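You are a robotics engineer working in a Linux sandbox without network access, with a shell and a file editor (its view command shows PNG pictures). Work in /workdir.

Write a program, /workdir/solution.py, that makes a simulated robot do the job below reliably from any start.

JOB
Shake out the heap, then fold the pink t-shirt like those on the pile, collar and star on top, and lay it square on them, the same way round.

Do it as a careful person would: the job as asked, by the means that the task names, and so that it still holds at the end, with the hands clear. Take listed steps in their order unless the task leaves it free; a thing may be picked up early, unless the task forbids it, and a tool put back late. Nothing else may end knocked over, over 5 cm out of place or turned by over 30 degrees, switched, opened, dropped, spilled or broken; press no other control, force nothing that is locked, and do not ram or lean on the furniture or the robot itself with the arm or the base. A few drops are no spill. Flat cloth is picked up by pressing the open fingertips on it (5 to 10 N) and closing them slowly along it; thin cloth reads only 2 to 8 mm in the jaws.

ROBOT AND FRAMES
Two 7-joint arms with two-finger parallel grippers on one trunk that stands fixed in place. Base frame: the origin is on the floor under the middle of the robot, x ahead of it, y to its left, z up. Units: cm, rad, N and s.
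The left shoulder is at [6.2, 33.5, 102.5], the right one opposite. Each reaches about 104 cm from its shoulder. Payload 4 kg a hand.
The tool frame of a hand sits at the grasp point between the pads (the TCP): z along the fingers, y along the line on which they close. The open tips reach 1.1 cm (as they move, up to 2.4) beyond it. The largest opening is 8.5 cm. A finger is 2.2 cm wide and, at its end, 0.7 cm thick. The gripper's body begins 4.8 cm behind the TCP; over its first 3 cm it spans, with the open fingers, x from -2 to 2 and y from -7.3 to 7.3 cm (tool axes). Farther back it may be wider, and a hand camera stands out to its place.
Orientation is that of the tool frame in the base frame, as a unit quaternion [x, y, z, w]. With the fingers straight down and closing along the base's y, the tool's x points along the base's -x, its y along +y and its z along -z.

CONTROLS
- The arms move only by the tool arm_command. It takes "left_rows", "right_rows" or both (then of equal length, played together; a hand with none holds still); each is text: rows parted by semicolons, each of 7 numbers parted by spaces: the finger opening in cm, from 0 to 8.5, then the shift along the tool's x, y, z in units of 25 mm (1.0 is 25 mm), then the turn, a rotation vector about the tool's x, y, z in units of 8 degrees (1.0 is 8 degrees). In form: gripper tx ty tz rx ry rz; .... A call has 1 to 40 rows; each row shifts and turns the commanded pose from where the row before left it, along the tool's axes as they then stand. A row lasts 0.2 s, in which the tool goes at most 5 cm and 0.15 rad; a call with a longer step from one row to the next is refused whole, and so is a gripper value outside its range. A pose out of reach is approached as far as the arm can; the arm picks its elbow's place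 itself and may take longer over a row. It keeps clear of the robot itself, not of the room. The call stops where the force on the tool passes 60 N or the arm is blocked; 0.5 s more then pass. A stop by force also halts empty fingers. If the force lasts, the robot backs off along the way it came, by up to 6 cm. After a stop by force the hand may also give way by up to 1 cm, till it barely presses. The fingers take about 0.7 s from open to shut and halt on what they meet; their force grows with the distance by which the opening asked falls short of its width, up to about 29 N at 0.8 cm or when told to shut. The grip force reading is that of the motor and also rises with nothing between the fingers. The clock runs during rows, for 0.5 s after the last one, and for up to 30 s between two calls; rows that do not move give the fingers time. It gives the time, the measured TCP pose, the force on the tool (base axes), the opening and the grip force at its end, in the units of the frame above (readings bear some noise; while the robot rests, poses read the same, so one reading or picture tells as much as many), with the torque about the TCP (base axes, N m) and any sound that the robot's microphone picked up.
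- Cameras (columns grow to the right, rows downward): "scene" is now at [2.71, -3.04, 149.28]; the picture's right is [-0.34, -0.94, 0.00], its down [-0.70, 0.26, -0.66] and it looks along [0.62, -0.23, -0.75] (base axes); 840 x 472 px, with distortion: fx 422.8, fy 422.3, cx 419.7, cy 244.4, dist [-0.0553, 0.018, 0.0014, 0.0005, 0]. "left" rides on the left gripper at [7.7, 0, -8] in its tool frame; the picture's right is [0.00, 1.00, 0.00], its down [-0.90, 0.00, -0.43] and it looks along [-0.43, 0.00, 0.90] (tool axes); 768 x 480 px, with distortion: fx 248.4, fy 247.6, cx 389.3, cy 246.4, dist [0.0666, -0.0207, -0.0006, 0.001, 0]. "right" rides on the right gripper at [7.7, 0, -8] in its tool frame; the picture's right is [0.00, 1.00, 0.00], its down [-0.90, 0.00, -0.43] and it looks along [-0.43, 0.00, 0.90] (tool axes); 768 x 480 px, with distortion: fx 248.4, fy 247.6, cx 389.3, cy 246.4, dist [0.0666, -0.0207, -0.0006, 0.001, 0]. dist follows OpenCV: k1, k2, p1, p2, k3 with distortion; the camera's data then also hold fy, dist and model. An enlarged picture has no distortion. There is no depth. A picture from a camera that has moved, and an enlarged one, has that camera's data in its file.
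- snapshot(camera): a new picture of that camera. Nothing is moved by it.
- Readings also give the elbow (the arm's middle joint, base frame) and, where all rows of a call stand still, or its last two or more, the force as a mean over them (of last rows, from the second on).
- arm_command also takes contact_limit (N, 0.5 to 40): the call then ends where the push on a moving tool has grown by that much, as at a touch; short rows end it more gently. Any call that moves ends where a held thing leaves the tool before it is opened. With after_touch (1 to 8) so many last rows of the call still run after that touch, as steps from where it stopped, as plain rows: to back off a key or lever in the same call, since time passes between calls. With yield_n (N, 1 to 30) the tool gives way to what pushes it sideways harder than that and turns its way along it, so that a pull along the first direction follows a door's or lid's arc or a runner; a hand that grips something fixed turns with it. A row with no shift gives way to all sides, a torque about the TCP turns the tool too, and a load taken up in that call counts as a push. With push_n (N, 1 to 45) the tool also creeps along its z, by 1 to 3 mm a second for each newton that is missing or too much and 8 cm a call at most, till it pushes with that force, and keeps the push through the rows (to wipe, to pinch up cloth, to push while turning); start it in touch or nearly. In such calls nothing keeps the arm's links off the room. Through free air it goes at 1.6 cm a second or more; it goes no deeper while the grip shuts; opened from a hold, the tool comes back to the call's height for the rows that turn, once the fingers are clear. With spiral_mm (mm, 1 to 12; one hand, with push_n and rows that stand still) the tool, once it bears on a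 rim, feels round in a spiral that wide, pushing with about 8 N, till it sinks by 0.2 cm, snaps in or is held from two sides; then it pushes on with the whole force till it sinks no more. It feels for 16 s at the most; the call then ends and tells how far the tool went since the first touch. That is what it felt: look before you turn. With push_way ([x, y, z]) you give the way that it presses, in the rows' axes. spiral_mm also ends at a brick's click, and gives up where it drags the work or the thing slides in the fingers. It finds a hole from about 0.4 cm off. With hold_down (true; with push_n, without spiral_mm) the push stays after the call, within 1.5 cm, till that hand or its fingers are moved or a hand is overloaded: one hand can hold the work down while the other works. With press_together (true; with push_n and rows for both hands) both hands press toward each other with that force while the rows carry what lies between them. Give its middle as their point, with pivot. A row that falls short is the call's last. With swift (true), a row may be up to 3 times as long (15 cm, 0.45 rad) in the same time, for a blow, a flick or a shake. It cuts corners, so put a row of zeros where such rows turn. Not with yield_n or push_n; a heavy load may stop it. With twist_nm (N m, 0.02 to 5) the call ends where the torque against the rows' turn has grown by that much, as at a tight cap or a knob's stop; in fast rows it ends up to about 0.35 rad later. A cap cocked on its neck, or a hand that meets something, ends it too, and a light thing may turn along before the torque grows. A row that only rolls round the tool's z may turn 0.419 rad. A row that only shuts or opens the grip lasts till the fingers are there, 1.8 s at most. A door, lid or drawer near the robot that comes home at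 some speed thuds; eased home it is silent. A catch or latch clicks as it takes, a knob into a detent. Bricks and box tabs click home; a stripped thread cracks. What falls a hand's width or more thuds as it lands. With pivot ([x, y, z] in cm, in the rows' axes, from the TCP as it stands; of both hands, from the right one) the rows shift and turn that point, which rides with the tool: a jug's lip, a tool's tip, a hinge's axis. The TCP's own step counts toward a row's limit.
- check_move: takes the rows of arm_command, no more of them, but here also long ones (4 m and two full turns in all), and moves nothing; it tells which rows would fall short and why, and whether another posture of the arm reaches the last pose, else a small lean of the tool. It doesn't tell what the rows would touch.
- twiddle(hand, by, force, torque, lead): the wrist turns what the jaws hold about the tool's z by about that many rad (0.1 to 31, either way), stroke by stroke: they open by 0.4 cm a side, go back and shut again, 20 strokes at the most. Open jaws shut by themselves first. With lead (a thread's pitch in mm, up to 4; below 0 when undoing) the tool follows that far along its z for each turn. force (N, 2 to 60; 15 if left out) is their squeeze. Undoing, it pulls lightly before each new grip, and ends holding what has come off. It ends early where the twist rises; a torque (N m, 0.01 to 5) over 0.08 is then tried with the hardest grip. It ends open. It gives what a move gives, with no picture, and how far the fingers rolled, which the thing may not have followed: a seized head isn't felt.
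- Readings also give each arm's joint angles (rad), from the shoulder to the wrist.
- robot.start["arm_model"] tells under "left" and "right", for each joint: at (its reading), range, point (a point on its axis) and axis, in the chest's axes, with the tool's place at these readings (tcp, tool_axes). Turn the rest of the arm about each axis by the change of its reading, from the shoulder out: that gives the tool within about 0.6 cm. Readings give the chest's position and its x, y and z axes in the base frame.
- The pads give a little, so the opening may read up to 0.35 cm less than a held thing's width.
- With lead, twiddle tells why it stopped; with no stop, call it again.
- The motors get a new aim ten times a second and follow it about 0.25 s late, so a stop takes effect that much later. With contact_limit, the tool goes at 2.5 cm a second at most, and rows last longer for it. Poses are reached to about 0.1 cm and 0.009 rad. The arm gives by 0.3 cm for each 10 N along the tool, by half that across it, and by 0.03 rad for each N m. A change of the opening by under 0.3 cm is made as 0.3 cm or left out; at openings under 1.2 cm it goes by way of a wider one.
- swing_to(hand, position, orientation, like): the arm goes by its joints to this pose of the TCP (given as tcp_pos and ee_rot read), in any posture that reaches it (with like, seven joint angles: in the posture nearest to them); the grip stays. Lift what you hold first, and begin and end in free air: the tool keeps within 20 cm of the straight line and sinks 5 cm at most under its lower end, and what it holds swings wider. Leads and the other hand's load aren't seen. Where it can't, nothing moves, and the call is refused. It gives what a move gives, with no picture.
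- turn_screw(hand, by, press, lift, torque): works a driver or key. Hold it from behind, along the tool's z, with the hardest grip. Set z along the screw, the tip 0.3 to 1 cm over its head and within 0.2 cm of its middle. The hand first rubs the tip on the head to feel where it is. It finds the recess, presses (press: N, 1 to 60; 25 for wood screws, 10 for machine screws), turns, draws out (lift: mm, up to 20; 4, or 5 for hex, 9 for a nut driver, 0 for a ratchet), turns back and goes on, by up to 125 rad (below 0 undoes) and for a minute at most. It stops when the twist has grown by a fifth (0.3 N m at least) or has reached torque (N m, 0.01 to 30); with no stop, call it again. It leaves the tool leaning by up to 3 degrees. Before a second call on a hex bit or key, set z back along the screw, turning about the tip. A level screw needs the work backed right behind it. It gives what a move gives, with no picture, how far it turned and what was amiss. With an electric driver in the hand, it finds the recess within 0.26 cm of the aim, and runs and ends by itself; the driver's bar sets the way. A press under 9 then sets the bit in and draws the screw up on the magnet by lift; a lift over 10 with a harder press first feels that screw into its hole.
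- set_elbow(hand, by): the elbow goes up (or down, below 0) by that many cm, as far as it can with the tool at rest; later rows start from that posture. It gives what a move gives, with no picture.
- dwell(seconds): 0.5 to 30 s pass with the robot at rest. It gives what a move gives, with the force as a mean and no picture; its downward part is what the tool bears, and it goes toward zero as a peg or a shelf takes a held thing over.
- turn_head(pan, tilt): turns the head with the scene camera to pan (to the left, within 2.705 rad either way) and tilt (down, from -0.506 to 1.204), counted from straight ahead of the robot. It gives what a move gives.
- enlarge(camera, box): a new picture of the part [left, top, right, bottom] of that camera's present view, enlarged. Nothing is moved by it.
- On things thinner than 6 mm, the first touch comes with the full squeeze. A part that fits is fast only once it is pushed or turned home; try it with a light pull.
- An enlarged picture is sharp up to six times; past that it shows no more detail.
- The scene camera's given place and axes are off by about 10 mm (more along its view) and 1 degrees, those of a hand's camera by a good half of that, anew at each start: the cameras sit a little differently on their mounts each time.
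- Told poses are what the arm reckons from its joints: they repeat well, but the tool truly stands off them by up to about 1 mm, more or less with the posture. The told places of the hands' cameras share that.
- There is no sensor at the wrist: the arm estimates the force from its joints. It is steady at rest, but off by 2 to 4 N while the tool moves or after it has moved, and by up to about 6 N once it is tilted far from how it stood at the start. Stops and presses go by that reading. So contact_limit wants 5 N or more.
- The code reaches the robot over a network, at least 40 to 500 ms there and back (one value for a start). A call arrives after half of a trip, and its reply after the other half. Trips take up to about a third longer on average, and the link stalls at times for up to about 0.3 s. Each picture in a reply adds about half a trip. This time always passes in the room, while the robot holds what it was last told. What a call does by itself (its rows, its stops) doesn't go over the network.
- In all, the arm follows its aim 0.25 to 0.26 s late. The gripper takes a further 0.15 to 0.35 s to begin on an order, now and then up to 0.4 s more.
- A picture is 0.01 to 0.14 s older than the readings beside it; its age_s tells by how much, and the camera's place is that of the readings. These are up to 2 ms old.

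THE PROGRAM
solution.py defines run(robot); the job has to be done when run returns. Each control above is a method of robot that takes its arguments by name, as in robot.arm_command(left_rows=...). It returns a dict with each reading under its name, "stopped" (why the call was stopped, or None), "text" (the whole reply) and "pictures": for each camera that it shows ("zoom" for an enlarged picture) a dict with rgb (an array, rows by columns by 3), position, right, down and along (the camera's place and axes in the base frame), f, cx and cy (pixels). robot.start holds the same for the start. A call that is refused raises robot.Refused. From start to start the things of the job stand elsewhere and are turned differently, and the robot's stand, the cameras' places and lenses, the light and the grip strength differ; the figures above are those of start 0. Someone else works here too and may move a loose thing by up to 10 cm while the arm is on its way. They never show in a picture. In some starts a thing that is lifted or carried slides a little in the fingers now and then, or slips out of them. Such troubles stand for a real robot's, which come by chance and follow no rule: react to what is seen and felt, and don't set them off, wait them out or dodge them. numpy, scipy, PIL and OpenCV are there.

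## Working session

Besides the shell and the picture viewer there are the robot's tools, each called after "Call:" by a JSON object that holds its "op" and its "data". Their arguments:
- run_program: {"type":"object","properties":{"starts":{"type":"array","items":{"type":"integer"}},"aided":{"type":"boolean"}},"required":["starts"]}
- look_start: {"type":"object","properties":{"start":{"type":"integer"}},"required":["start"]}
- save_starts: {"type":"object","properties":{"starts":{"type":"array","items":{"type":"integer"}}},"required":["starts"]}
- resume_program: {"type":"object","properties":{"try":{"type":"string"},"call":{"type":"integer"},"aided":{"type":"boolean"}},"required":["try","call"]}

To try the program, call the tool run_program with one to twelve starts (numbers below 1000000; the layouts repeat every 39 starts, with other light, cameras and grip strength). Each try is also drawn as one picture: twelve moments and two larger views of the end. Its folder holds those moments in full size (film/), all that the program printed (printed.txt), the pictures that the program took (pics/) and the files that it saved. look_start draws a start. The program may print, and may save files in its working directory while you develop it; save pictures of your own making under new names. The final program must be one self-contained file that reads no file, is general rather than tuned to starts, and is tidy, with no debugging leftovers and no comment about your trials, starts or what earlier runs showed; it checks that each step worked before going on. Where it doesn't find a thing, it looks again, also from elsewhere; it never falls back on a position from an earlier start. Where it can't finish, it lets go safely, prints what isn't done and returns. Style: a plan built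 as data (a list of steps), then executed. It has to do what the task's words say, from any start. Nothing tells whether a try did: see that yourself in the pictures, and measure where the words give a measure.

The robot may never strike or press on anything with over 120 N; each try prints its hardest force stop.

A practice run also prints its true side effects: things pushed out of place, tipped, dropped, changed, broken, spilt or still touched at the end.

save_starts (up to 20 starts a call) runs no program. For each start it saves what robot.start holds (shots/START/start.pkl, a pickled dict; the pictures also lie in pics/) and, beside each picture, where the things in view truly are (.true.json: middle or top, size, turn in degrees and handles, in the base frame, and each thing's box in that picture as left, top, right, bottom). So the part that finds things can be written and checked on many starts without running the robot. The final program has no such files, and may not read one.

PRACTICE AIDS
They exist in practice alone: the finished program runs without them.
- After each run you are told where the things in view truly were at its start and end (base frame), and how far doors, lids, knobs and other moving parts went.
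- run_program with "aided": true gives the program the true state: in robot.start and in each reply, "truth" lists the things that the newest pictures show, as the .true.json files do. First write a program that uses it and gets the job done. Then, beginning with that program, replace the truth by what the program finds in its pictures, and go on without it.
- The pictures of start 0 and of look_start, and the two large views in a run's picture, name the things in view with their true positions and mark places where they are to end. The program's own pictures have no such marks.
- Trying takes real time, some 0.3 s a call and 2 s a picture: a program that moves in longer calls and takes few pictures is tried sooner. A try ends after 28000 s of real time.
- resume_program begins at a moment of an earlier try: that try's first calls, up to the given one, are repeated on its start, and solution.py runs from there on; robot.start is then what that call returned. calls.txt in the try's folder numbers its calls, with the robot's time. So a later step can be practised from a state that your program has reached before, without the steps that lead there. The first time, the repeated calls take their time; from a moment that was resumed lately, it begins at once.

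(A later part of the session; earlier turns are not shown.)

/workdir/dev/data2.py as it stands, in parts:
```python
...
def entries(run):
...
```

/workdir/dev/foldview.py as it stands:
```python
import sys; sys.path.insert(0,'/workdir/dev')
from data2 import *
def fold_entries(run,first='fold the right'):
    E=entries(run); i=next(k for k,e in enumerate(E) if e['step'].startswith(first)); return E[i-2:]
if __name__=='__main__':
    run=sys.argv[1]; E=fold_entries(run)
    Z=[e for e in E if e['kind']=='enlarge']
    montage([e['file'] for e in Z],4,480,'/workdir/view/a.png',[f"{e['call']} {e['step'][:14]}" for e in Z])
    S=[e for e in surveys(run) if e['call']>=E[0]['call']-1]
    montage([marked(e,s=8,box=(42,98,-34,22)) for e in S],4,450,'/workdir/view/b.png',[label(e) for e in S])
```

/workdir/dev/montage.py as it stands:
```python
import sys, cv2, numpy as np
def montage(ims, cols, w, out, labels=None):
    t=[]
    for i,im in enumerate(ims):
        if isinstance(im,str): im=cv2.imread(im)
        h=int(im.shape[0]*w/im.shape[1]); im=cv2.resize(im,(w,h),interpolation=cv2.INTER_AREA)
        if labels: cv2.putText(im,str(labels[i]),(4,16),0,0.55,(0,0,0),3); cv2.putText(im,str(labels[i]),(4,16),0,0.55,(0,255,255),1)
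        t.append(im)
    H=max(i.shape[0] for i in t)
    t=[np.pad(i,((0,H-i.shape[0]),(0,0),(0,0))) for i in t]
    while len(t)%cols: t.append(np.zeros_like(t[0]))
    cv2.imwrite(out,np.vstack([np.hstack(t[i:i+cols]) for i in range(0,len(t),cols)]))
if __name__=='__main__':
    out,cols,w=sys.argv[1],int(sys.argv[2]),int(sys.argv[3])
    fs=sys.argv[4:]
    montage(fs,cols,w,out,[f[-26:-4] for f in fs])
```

View /workdir/view/a.png

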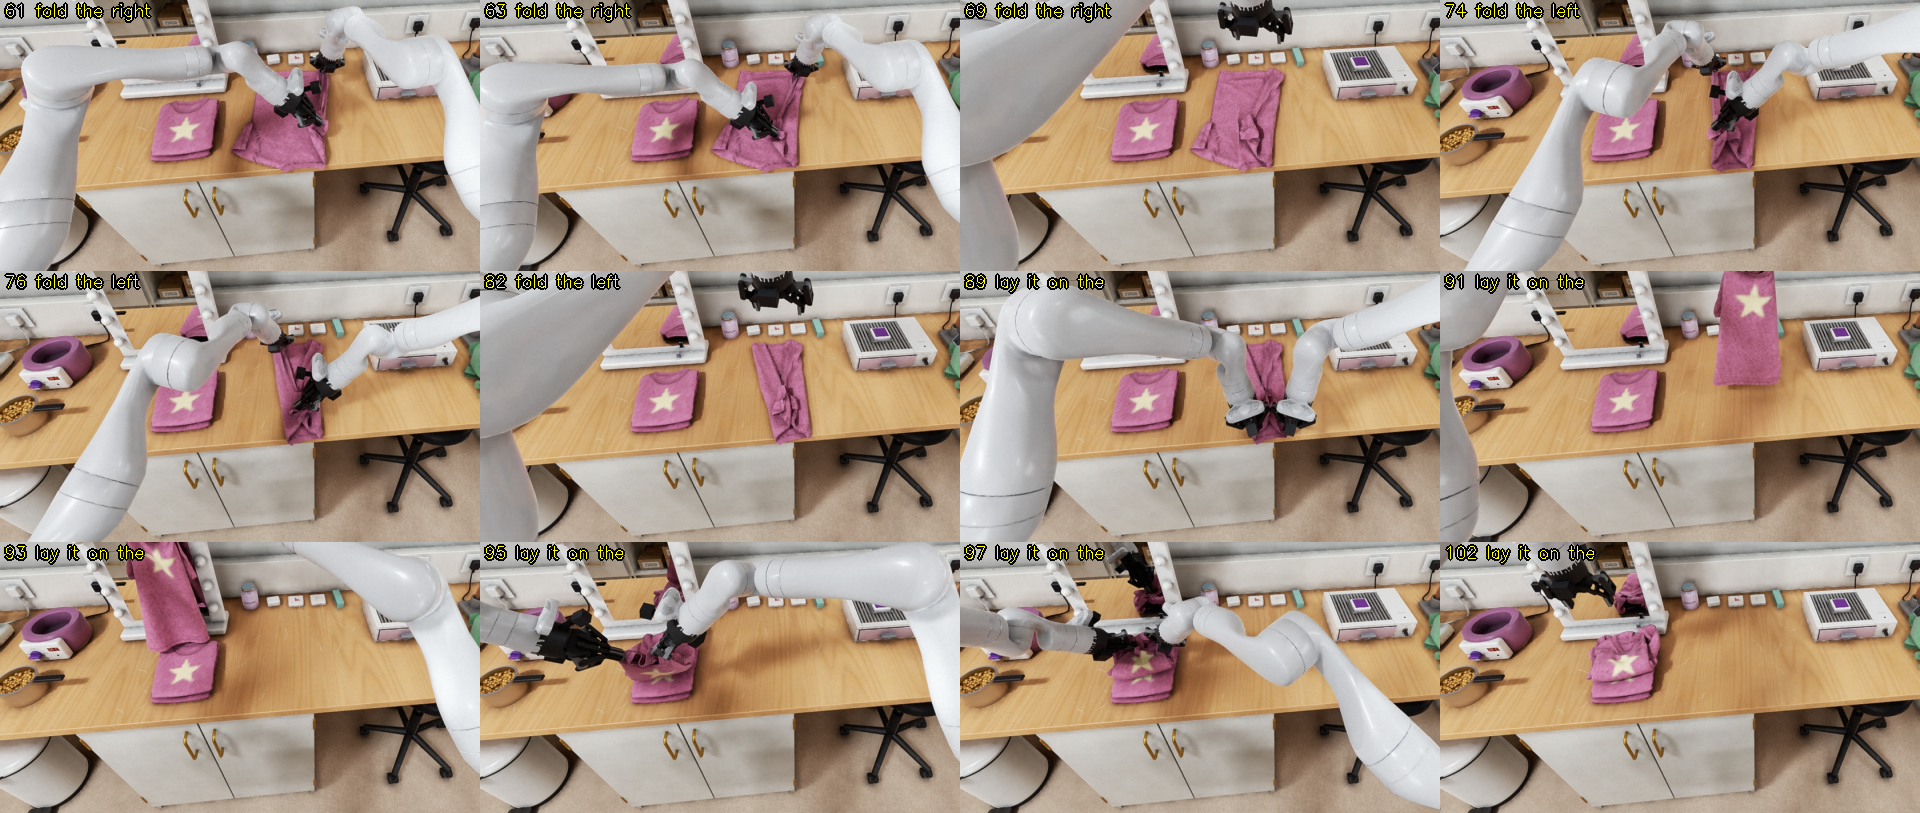

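View /workdir/view/b.png

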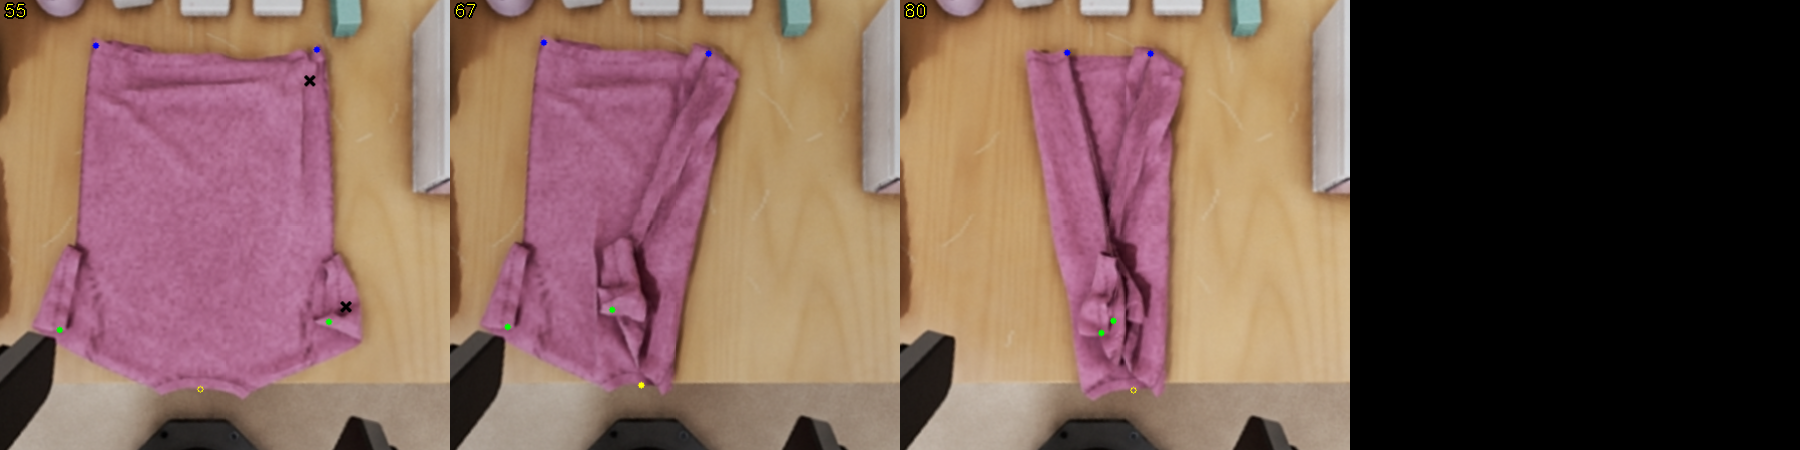

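```bash
cd /workdir; python dev/foldview.py runs/006_start23; awk '/STEP fold the right/{p=1} p' runs/006_start23/log.txt | grep -E '^(STEP|PINCH|TURN|EDGES|BUNDLE|STACK|TROUBLE|#)' | cut -c1-220; grep FLAT runs/006_start23/log.txt | tail -1
```

```text
STEP fold the right side in 154.1
PINCH {'right': ([59.3, -20.2], [-0.0, 0.05, -1.0], 0)}
#77 t=159.6 n=14 real=24  l:[49.62, 35.44, 111.69] g8.51 F[0.0, -0.9, -2.9] q[1.155, 0.609] r:[59.46, -20.76, 79.65] g0.2 F[-0.4, -2.7, 5.3] q[0.864, 0.023]
TURN {'right': np.float64(8.150000000000004)}
#79 t=161.1 n=4 real=9  r:[59.37, -10.98, 84.68] g0.2 F[0.6, -2.3, 1.2] q[0.997, -0.098]
#81 t=162.3 n=3 real=8  r:[59.48, -4.78, 80.14] g0.2 F[1.8, -1.1, 1.0] q[0.906, -0.134]
#84 t=167.3 n=14 real=23  l:[57.69, -3.48, 116.5] g8.51 F[1.4, -0.5, -1.3] q[1.344, -0.335] r:[49.87, -45.19, 111.6] g8.51 F[1.2, 0.2, 1.2] q[1.232, 0.902]
PINCH {'right': ([88.3, -15.6], [0.41, 0.05, -0.91], -1)}
#88 t=172.8 n=15 real=18  l:[49.59, 35.42, 111.69] g8.51 F[-0.8, 0.1, -0.8] q[1.159, 0.611] r:[87.58, -16.01, 79.76] g0.25 F[1.0, -1.9, 3.4] q[0.946, -0.113]
TURN {'right': np.float64(3.549999999999997)}
#90 t=175.1 n=4 real=13  r:[87.39, -11.98, 82.51] g0.25 F[1.7, 0.0, 2.2] q[0.916, -0.077]
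#92 t=176.4 n=3 real=9  r:[87.35, -9.43, 80.4] g0.25 F[0.9, -1.6, 1.7] q[0.805, -0.035]
#95 t=181.2 n=15 real=18  l:[57.6, -3.9, 116.24] g8.51 F[-0.3, 0.8, -0.4] q[1.346, -0.349] r:[49.63, -45.34, 111.66] g8.51 F[0.1, -1.2, 1.4] q[1.232, 0.908]
EDGES -1 [11.3, 11.3, 11.6, 11.6, 11.6, 11.8, 11.6, 11.6, 11.1, 10.3] (np.float64(0.6000000000000014), np.float64(44.6))
STEP fold the left side in 181.2
PINCH {'left': ([58.0, 11.9], [0.0, -0.05, -1.0], 0)}
#99 t=184.8 n=13 real=14  l:[58.12, 12.85, 79.81] g0.36 F[-0.5, 2.1, 4.9] q[0.894, -0.117] r:[49.72, -45.33, 111.67] g8.51 F[0.0, -0.8, -0.3] q[1.237, 0.906]
TURN {'left': np.float64(5.650000000000004)}
#101 t=186.3 n=4 real=9  l:[58.01, 5.98, 83.36] g0.36 F[-0.2, -0.8, -1.1] q[0.974, -0.183]
#103 t=187.6 n=3 real=9  l:[58.14, 1.74, 80.2] g0.36 F[-0.4, 0.9, 1.6] q[0.902, -0.19]
#106 t=191.5 n=13 real=22  l:[57.64, -3.71, 116.44] g8.51 F[-0.2, 0.8, -2.3] q[1.353, -0.337] r:[49.73, -45.33, 111.66] g8.51 F[0.8, 0.4, 2.1] q[1.237, 0.906]
PINCH {'left': ([88.1, 7.3], [0.47, -0.05, -0.88], 2)}
#110 t=196.0 n=14 real=19  l:[87.11, 8.19, 80.04] g0.25 F[0.3, -0.2, 2.9] q[0.841, -0.305] r:[49.72, -45.32, 111.67] g8.51 F[0.2, 1.0, 2.0] q[1.237, 0.906]
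TURN {'left': np.float64(1.0500000000000025)}
#112 t=197.4 n=4 real=10  l:[87.03, 7.08, 81.21] g0.25 F[0.3, -0.3, -1.6] q[0.827, -0.225]
#114 t=198.7 n=3 real=8  l:[87.09, 6.4, 80.45] g0.25 F[-0.1, 0.3, 1.5] q[0.782, -0.175]
#117 t=202.7 n=14 real=18  l:[57.63, -3.48, 116.29] g8.51 F[1.3, 1.0, -1.7] q[1.323, -0.349] r:[49.77, -45.3, 111.65] g8.51 F[-0.2, 0.6, 1.1] q[1.237, 0.906]
EDGES 1 [9.6, 9.8, 9.8, 10.0, 10.5, 11.0, 11.0, 11.0, 10.8, 10.3] (np.float64(0.6000000000000014), np.float64(44.6))
STEP fold the hem to the collar 202.7
PINCH {'left': ([88.3, 5.1], [0.5, -0.09, -0.86], 3), 'right': ([88.3, -10.7], [0.44, 0.09, -0.89], -3)}
#121 t=207.4 n=15 real=15  l:[87.25, 6.09, 79.93] g0.17 F[0.1, 2.2, 1.3] q[0.775, -0.33] r:[87.4, -11.36, 79.85] g0.17 F[1.5, -0.8, 4.3] q[0.867, -0.141]
#124 t=211.3 n=15 real=35  l:[68.69, 6.53, 92.9] g0.17 F[0.9, 0.1, -2.5] q[0.654, 1.452] r:[68.75, -12.97, 92.89] g0.17 F[0.5, -1.4, 1.6] q[0.731, 1.721]
#126 t=214.7 n=13 real=27  l:[50.2, 5.65, 80.68] g0.17 F[0.4, 0.3, -1.8] q[0.555, 2.354] r:[50.26, -13.21, 80.68] g0.17 F[0.8, 0.3, 0.8] q[0.55, 2.634]
#130 t=220.9 n=18 real=20  l:[57.64, -3.77, 116.33] g8.51 F[0.3, 0.6, -0.8] q[1.365, -0.176] r:[49.8, -45.36, 111.7] g8.51 F[1.5, -0.9, 0.6] q[1.22, 0.85]
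BUNDLE [58.92, -3.62] 2.18 20.8 24.6
STEP lay it on the pile 220.9
#134 t=223.0 n=4 real=2  l:[63.49, 36.25, 108.33] g8.51 F[1.0, 2.2, -0.3] q[1.318, 0.379] r:[49.8, -45.33, 111.67] g8.51 F[0.7, -0.1, 1.5] q[1.22, 0.852]
STACK 5.28 17.4
#136 t=225.9 n=5 real=2  l:[52.06, 8.21, 102.27] g3.61 F[-1.3, 1.1, -1.7] q[1.098, 1.485] r:[52.13, -16.69, 102.32] g3.67 F[-0.2, -1.2, 1.3] q[1.176, 1.637]
PINCH {'left': ([52.0, 5.1], [0.0, -0.42, -0.91], -168), 'right': ([52.0, -13.6], [-0.0, 0.42, -0.91], 168)}
#137 t=230.7 n=14 real=30  l:[52.19, 6.67, 79.83] g0.2 F[-0.1, 2.2, 2.8] q[0.539, 2.318] r:[52.12, -15.03, 79.57] g0.17 F[0.4, -1.4, 3.8] q[0.585, 2.45]
#141 t=234.8 n=16 real=26  l:[67.61, 7.22, 102.47] g0.17 F[0.4, 1.9, -3.2] q[0.901, 1.278] r:[67.68, -15.6, 102.57] g0.17 F[0.7, -0.2, -0.4] q[0.995, 1.379]
#143 t=237.5 n=10 real=18  l:[53.13, 49.21, 102.98] g0.17 F[0.7, 0.5, -2.1] q[1.597, 1.878] r:[50.3, 26.81, 102.31] g0.17 F[0.3, -0.4, 0.3] q[0.394, 0.492]
#145 t=240.6 n=8 real=17  l:[65.05, 47.52, 95.44] g0.17 F[0.4, 1.3, -0.7] q[1.283, 1.162] r:[62.48, 25.32, 94.76] g0.17 F[-0.9, -0.6, 1.1] q[0.387, -0.147]
#147 t=243.0 n=5 real=15  l:[73.52, 46.08, 84.9] g0.17 F[-2.2, 1.5, -0.7] q[0.878, 0.794] r:[70.89, 24.4, 84.27] g0.17 F[0.3, -0.8, 3.7] q[0.379, -0.73]
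#151 t=248.7 n=17 real=19  l:[63.55, 36.28, 108.32] g8.51 F[1.5, -0.3, 0.1] q[1.234, 0.026] r:[49.85, -45.32, 111.51] g8.51 F[0.7, 0.0, 3.2] q[1.239, 0.932]
STEP take the hands away 248.7
#154 t=250.8 n=2 real=2  l:[49.69, 35.43, 111.57] g8.51 F[1.4, -0.5, 0.8] q[1.138, 0.534] r:[49.7, -45.37, 111.56] g8.51 F[0.8, -1.1, 2.0] q[1.239, 0.934]
FLAT? 0.33 [90.62, -2.87] 0.01 top 1.63 sleeves -20.87 18.88 covered 2.53 star False
```

View /workdir/view/a.png

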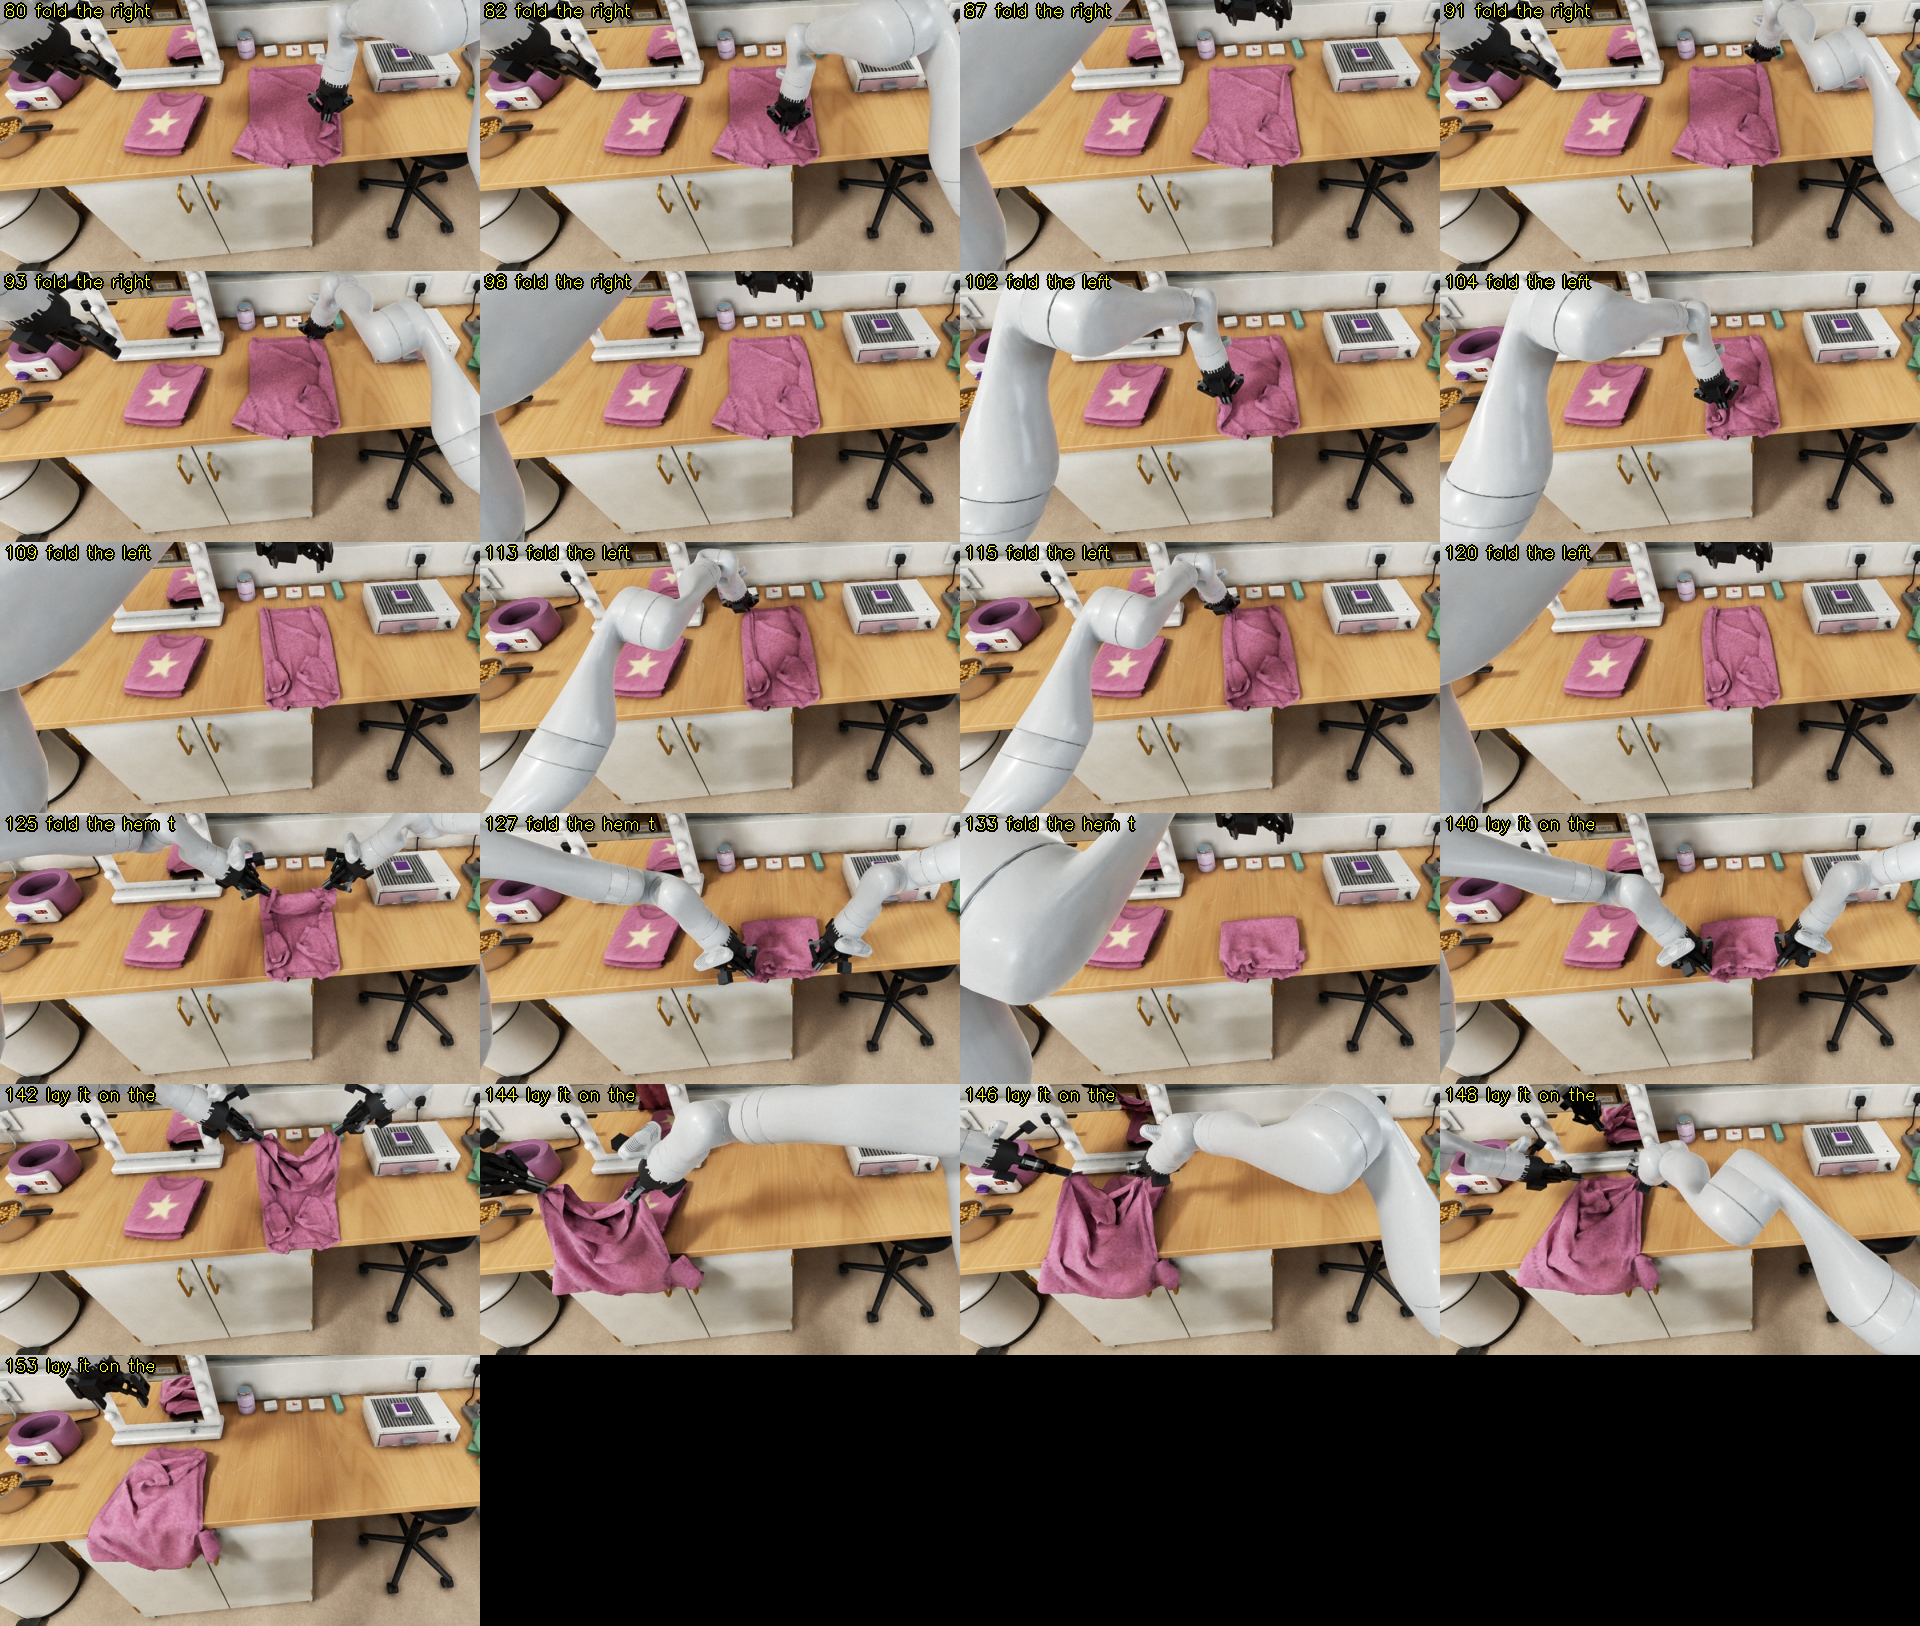

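View /workdir/view/b.png

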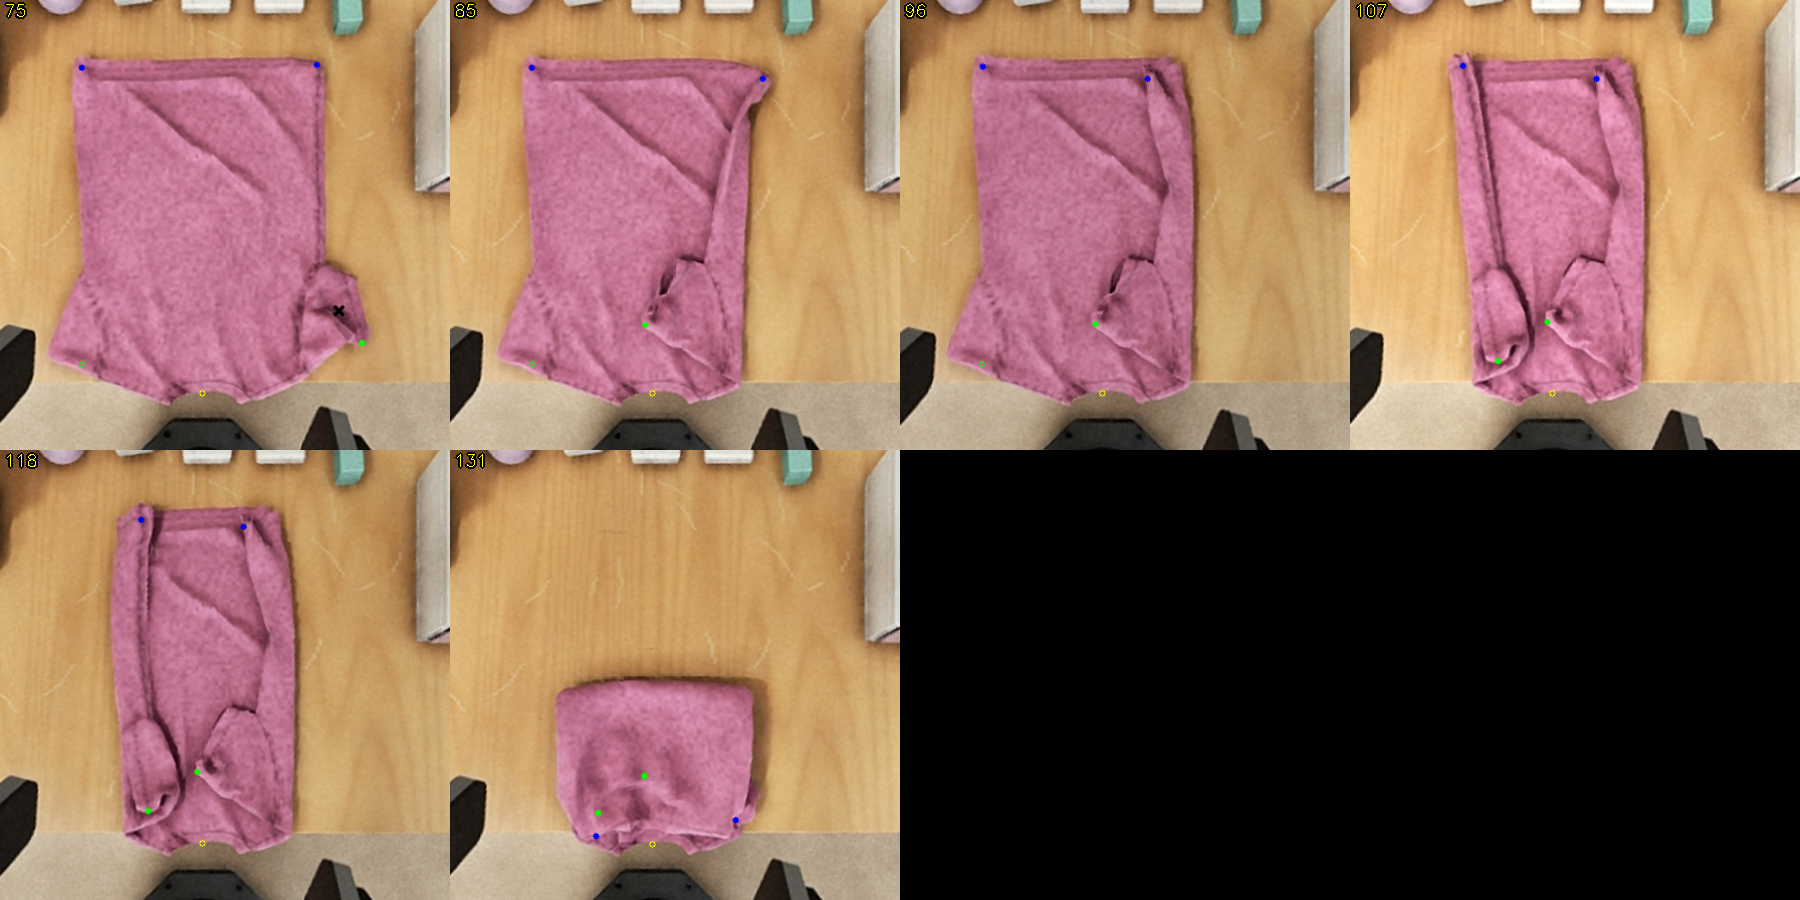

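```bash
cd /workdir; python - <<'EOF'
import sys; sys.path.insert(0,'dev')
from data2 import *
for s,cs in ((14,(80,89,91,93,95,97,101)),(23,(75,85,96,107,118,131)),(18,(65,77,90))):
    for e in entries(f'runs/006_start{s}'):
        if e['call'] in cs and 'C' in e: print(s,e['call'],e['C'].tolist(),e['N'].tolist(),e['top'])
E=entries('runs/006_start23')
sel=[e for e in E if e['call'] in (78,83,89,94,100,105,122,123,138,139)]
E2=entries('runs/006_start18'); sel+=[e for e in E2 if e['call'] in (94,95)]
montage([e['file'] for e in sel],4,480,'view/a.png',[f"{e['call']} {e['cam']}" for e in sel])
EOF
grep -E "^(mount|pile)" runs/006_start{14,18,23}/log.txt; sed -n 1,200p runs/006_start14/calls.txt | cut -c1-100 | sed -n 68,80p
```

```text
14 80 [[91.5, 1.2, 78.2], [91.3, -9.2, 78.6], [58.1, -4.6, 78.9], [56.6, -3.0, 80.7]] [49.5, -7.0, 77.1] 82.4
14 89 [[91.4, 1.2, 78.3], [91.3, -9.2, 78.7], [57.6, -4.7, 79.2], [56.3, -2.6, 80.6]] [49.8, -6.7, 77.2] 82.4
14 91 [[70.2, 2.3, 82.5], [69.8, -13.0, 81.0], [74.0, -10.1, 105.1], [68.7, 2.6, 107.1]] [64.8, -7.2, 122.2] 125.2
14 93 [[76.7, 42.9, 82.6], [80.2, 29.7, 80.2], [79.3, 25.5, 105.0], [76.4, 42.1, 107.4]] [76.7, 32.9, 122.1] 125.1
14 95 [[77.4, 40.7, 77.6], [81.4, 27.8, 79.2], [66.2, 23.1, 84.4], [61.4, 40.9, 83.3]] [53.6, 30.3, 95.8] 99.7
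14 97 [[77.4, 40.9, 77.6], [81.8, 27.4, 79.4], [66.4, 23.2, 83.6], [62.3, 41.2, 82.5]] [75.0, 31.8, 83.4] 86.3
14 101 [[77.3, 40.5, 77.3], [81.1, 28.1, 78.9], [66.0, 22.1, 83.0], [61.3, 41.2, 82.1]] [75.1, 32.0, 83.8] 85.8
23 75 [[89.6, 11.8, 77.9], [89.9, -17.4, 77.5], [55.3, -23.1, 78.3], [52.7, 11.8, 77.4]] [49.1, -3.2, 76.8] 81.4
23 85 [[89.6, 11.8, 77.9], [88.2, -16.9, 77.5], [57.6, -2.3, 79.7], [52.7, 11.8, 77.4]] [49.1, -3.2, 76.8] 80.5
23 96 [[89.7, 11.7, 77.8], [88.2, -8.8, 78.8], [57.7, -2.3, 79.7], [52.7, 11.8, 77.4]] [49.1, -3.2, 76.8] 79.9
23 107 [[89.8, 8.0, 78.6], [88.2, -8.7, 78.8], [58.0, -2.6, 79.5], [53.1, 3.6, 79.0]] [49.1, -3.2, 76.7] 80.8
23 118 [[89.3, 4.4, 79.4], [88.4, -8.3, 78.8], [58.0, -2.6, 79.5], [53.1, 3.6, 79.0]] [49.1, -3.2, 76.7] 80.8
23 131 [[49.9, 3.8, 78.7], [52.0, -13.5, 78.4], [57.4, -2.2, 78.8], [52.8, 3.6, 78.1]] [49.0, -3.2, 76.7] 81.4
18 65 [[91.6, 11.6, 77.2], [89.6, -17.5, 77.9], [55.0, -23.9, 77.4], [55.9, 17.5, 78.3]] [49.0, -3.2, 76.7] 80.5
18 77 [[91.8, 11.2, 77.2], [90.1, -6.8, 78.4], [55.5, -3.4, 79.5], [56.0, 17.5, 78.3]] [48.9, -2.9, 76.6] 80.5
18 90 [[90.0, 2.7, 78.6], [89.4, -5.3, 78.4], [55.9, -7.0, 77.9], [57.4, -2.8, 80.2]] [48.9, -3.7, 76.2] 82.1
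runs/006_start14/log.txt:mount [-0.32, 0.37, 0.04, 0.44, -0.13, -1.37] 552 451
runs/006_start14/log.txt:pile [66.65, 32.02] 3.55 22.0 18.6 80.58 star [-2.41, 0.07] 41.94
runs/006_start14/log.txt:pile [66.76, 32.06] 3.67 21.8 18.6 80.58 star [-2.72, 0.12] 41.69
runs/006_start18/log.txt:mount [0.43, 0.82, -0.41, -1.21, -0.21, -1.43] 506 396
runs/006_start18/log.txt:pile [66.16, 33.91] 3.38 22.0 18.4 80.25 star [-2.56, 0.12] 39.56
runs/006_start23/log.txt:mount [0.53, 0.18, -0.59, 0.05, -1.06, -0.06] 621 470
runs/006_start23/log.txt:pile [66.69, 35.93] -7.69 22.0 18.3 80.68 star [-2.49, 0.24] 41.5
runs/006_start23/log.txt:pile [66.77, 35.9] -7.77 21.7 18.3 80.68 star [-2.78, 0.18] 41.0
68 136.5 s snapshot
69 136.8 s enlarge
70 141.7 s arm_command
71 141.9 s snapshot
72 142.2 s snapshot
73 144.6 s arm_command
74 144.8 s enlarge
75 146.2 s arm_command
76 146.4 s enlarge
77 146.7 s snapshot
78 147.0 s snapshot
79 151.7 s arm_command
80 151.9 s snapshot
```

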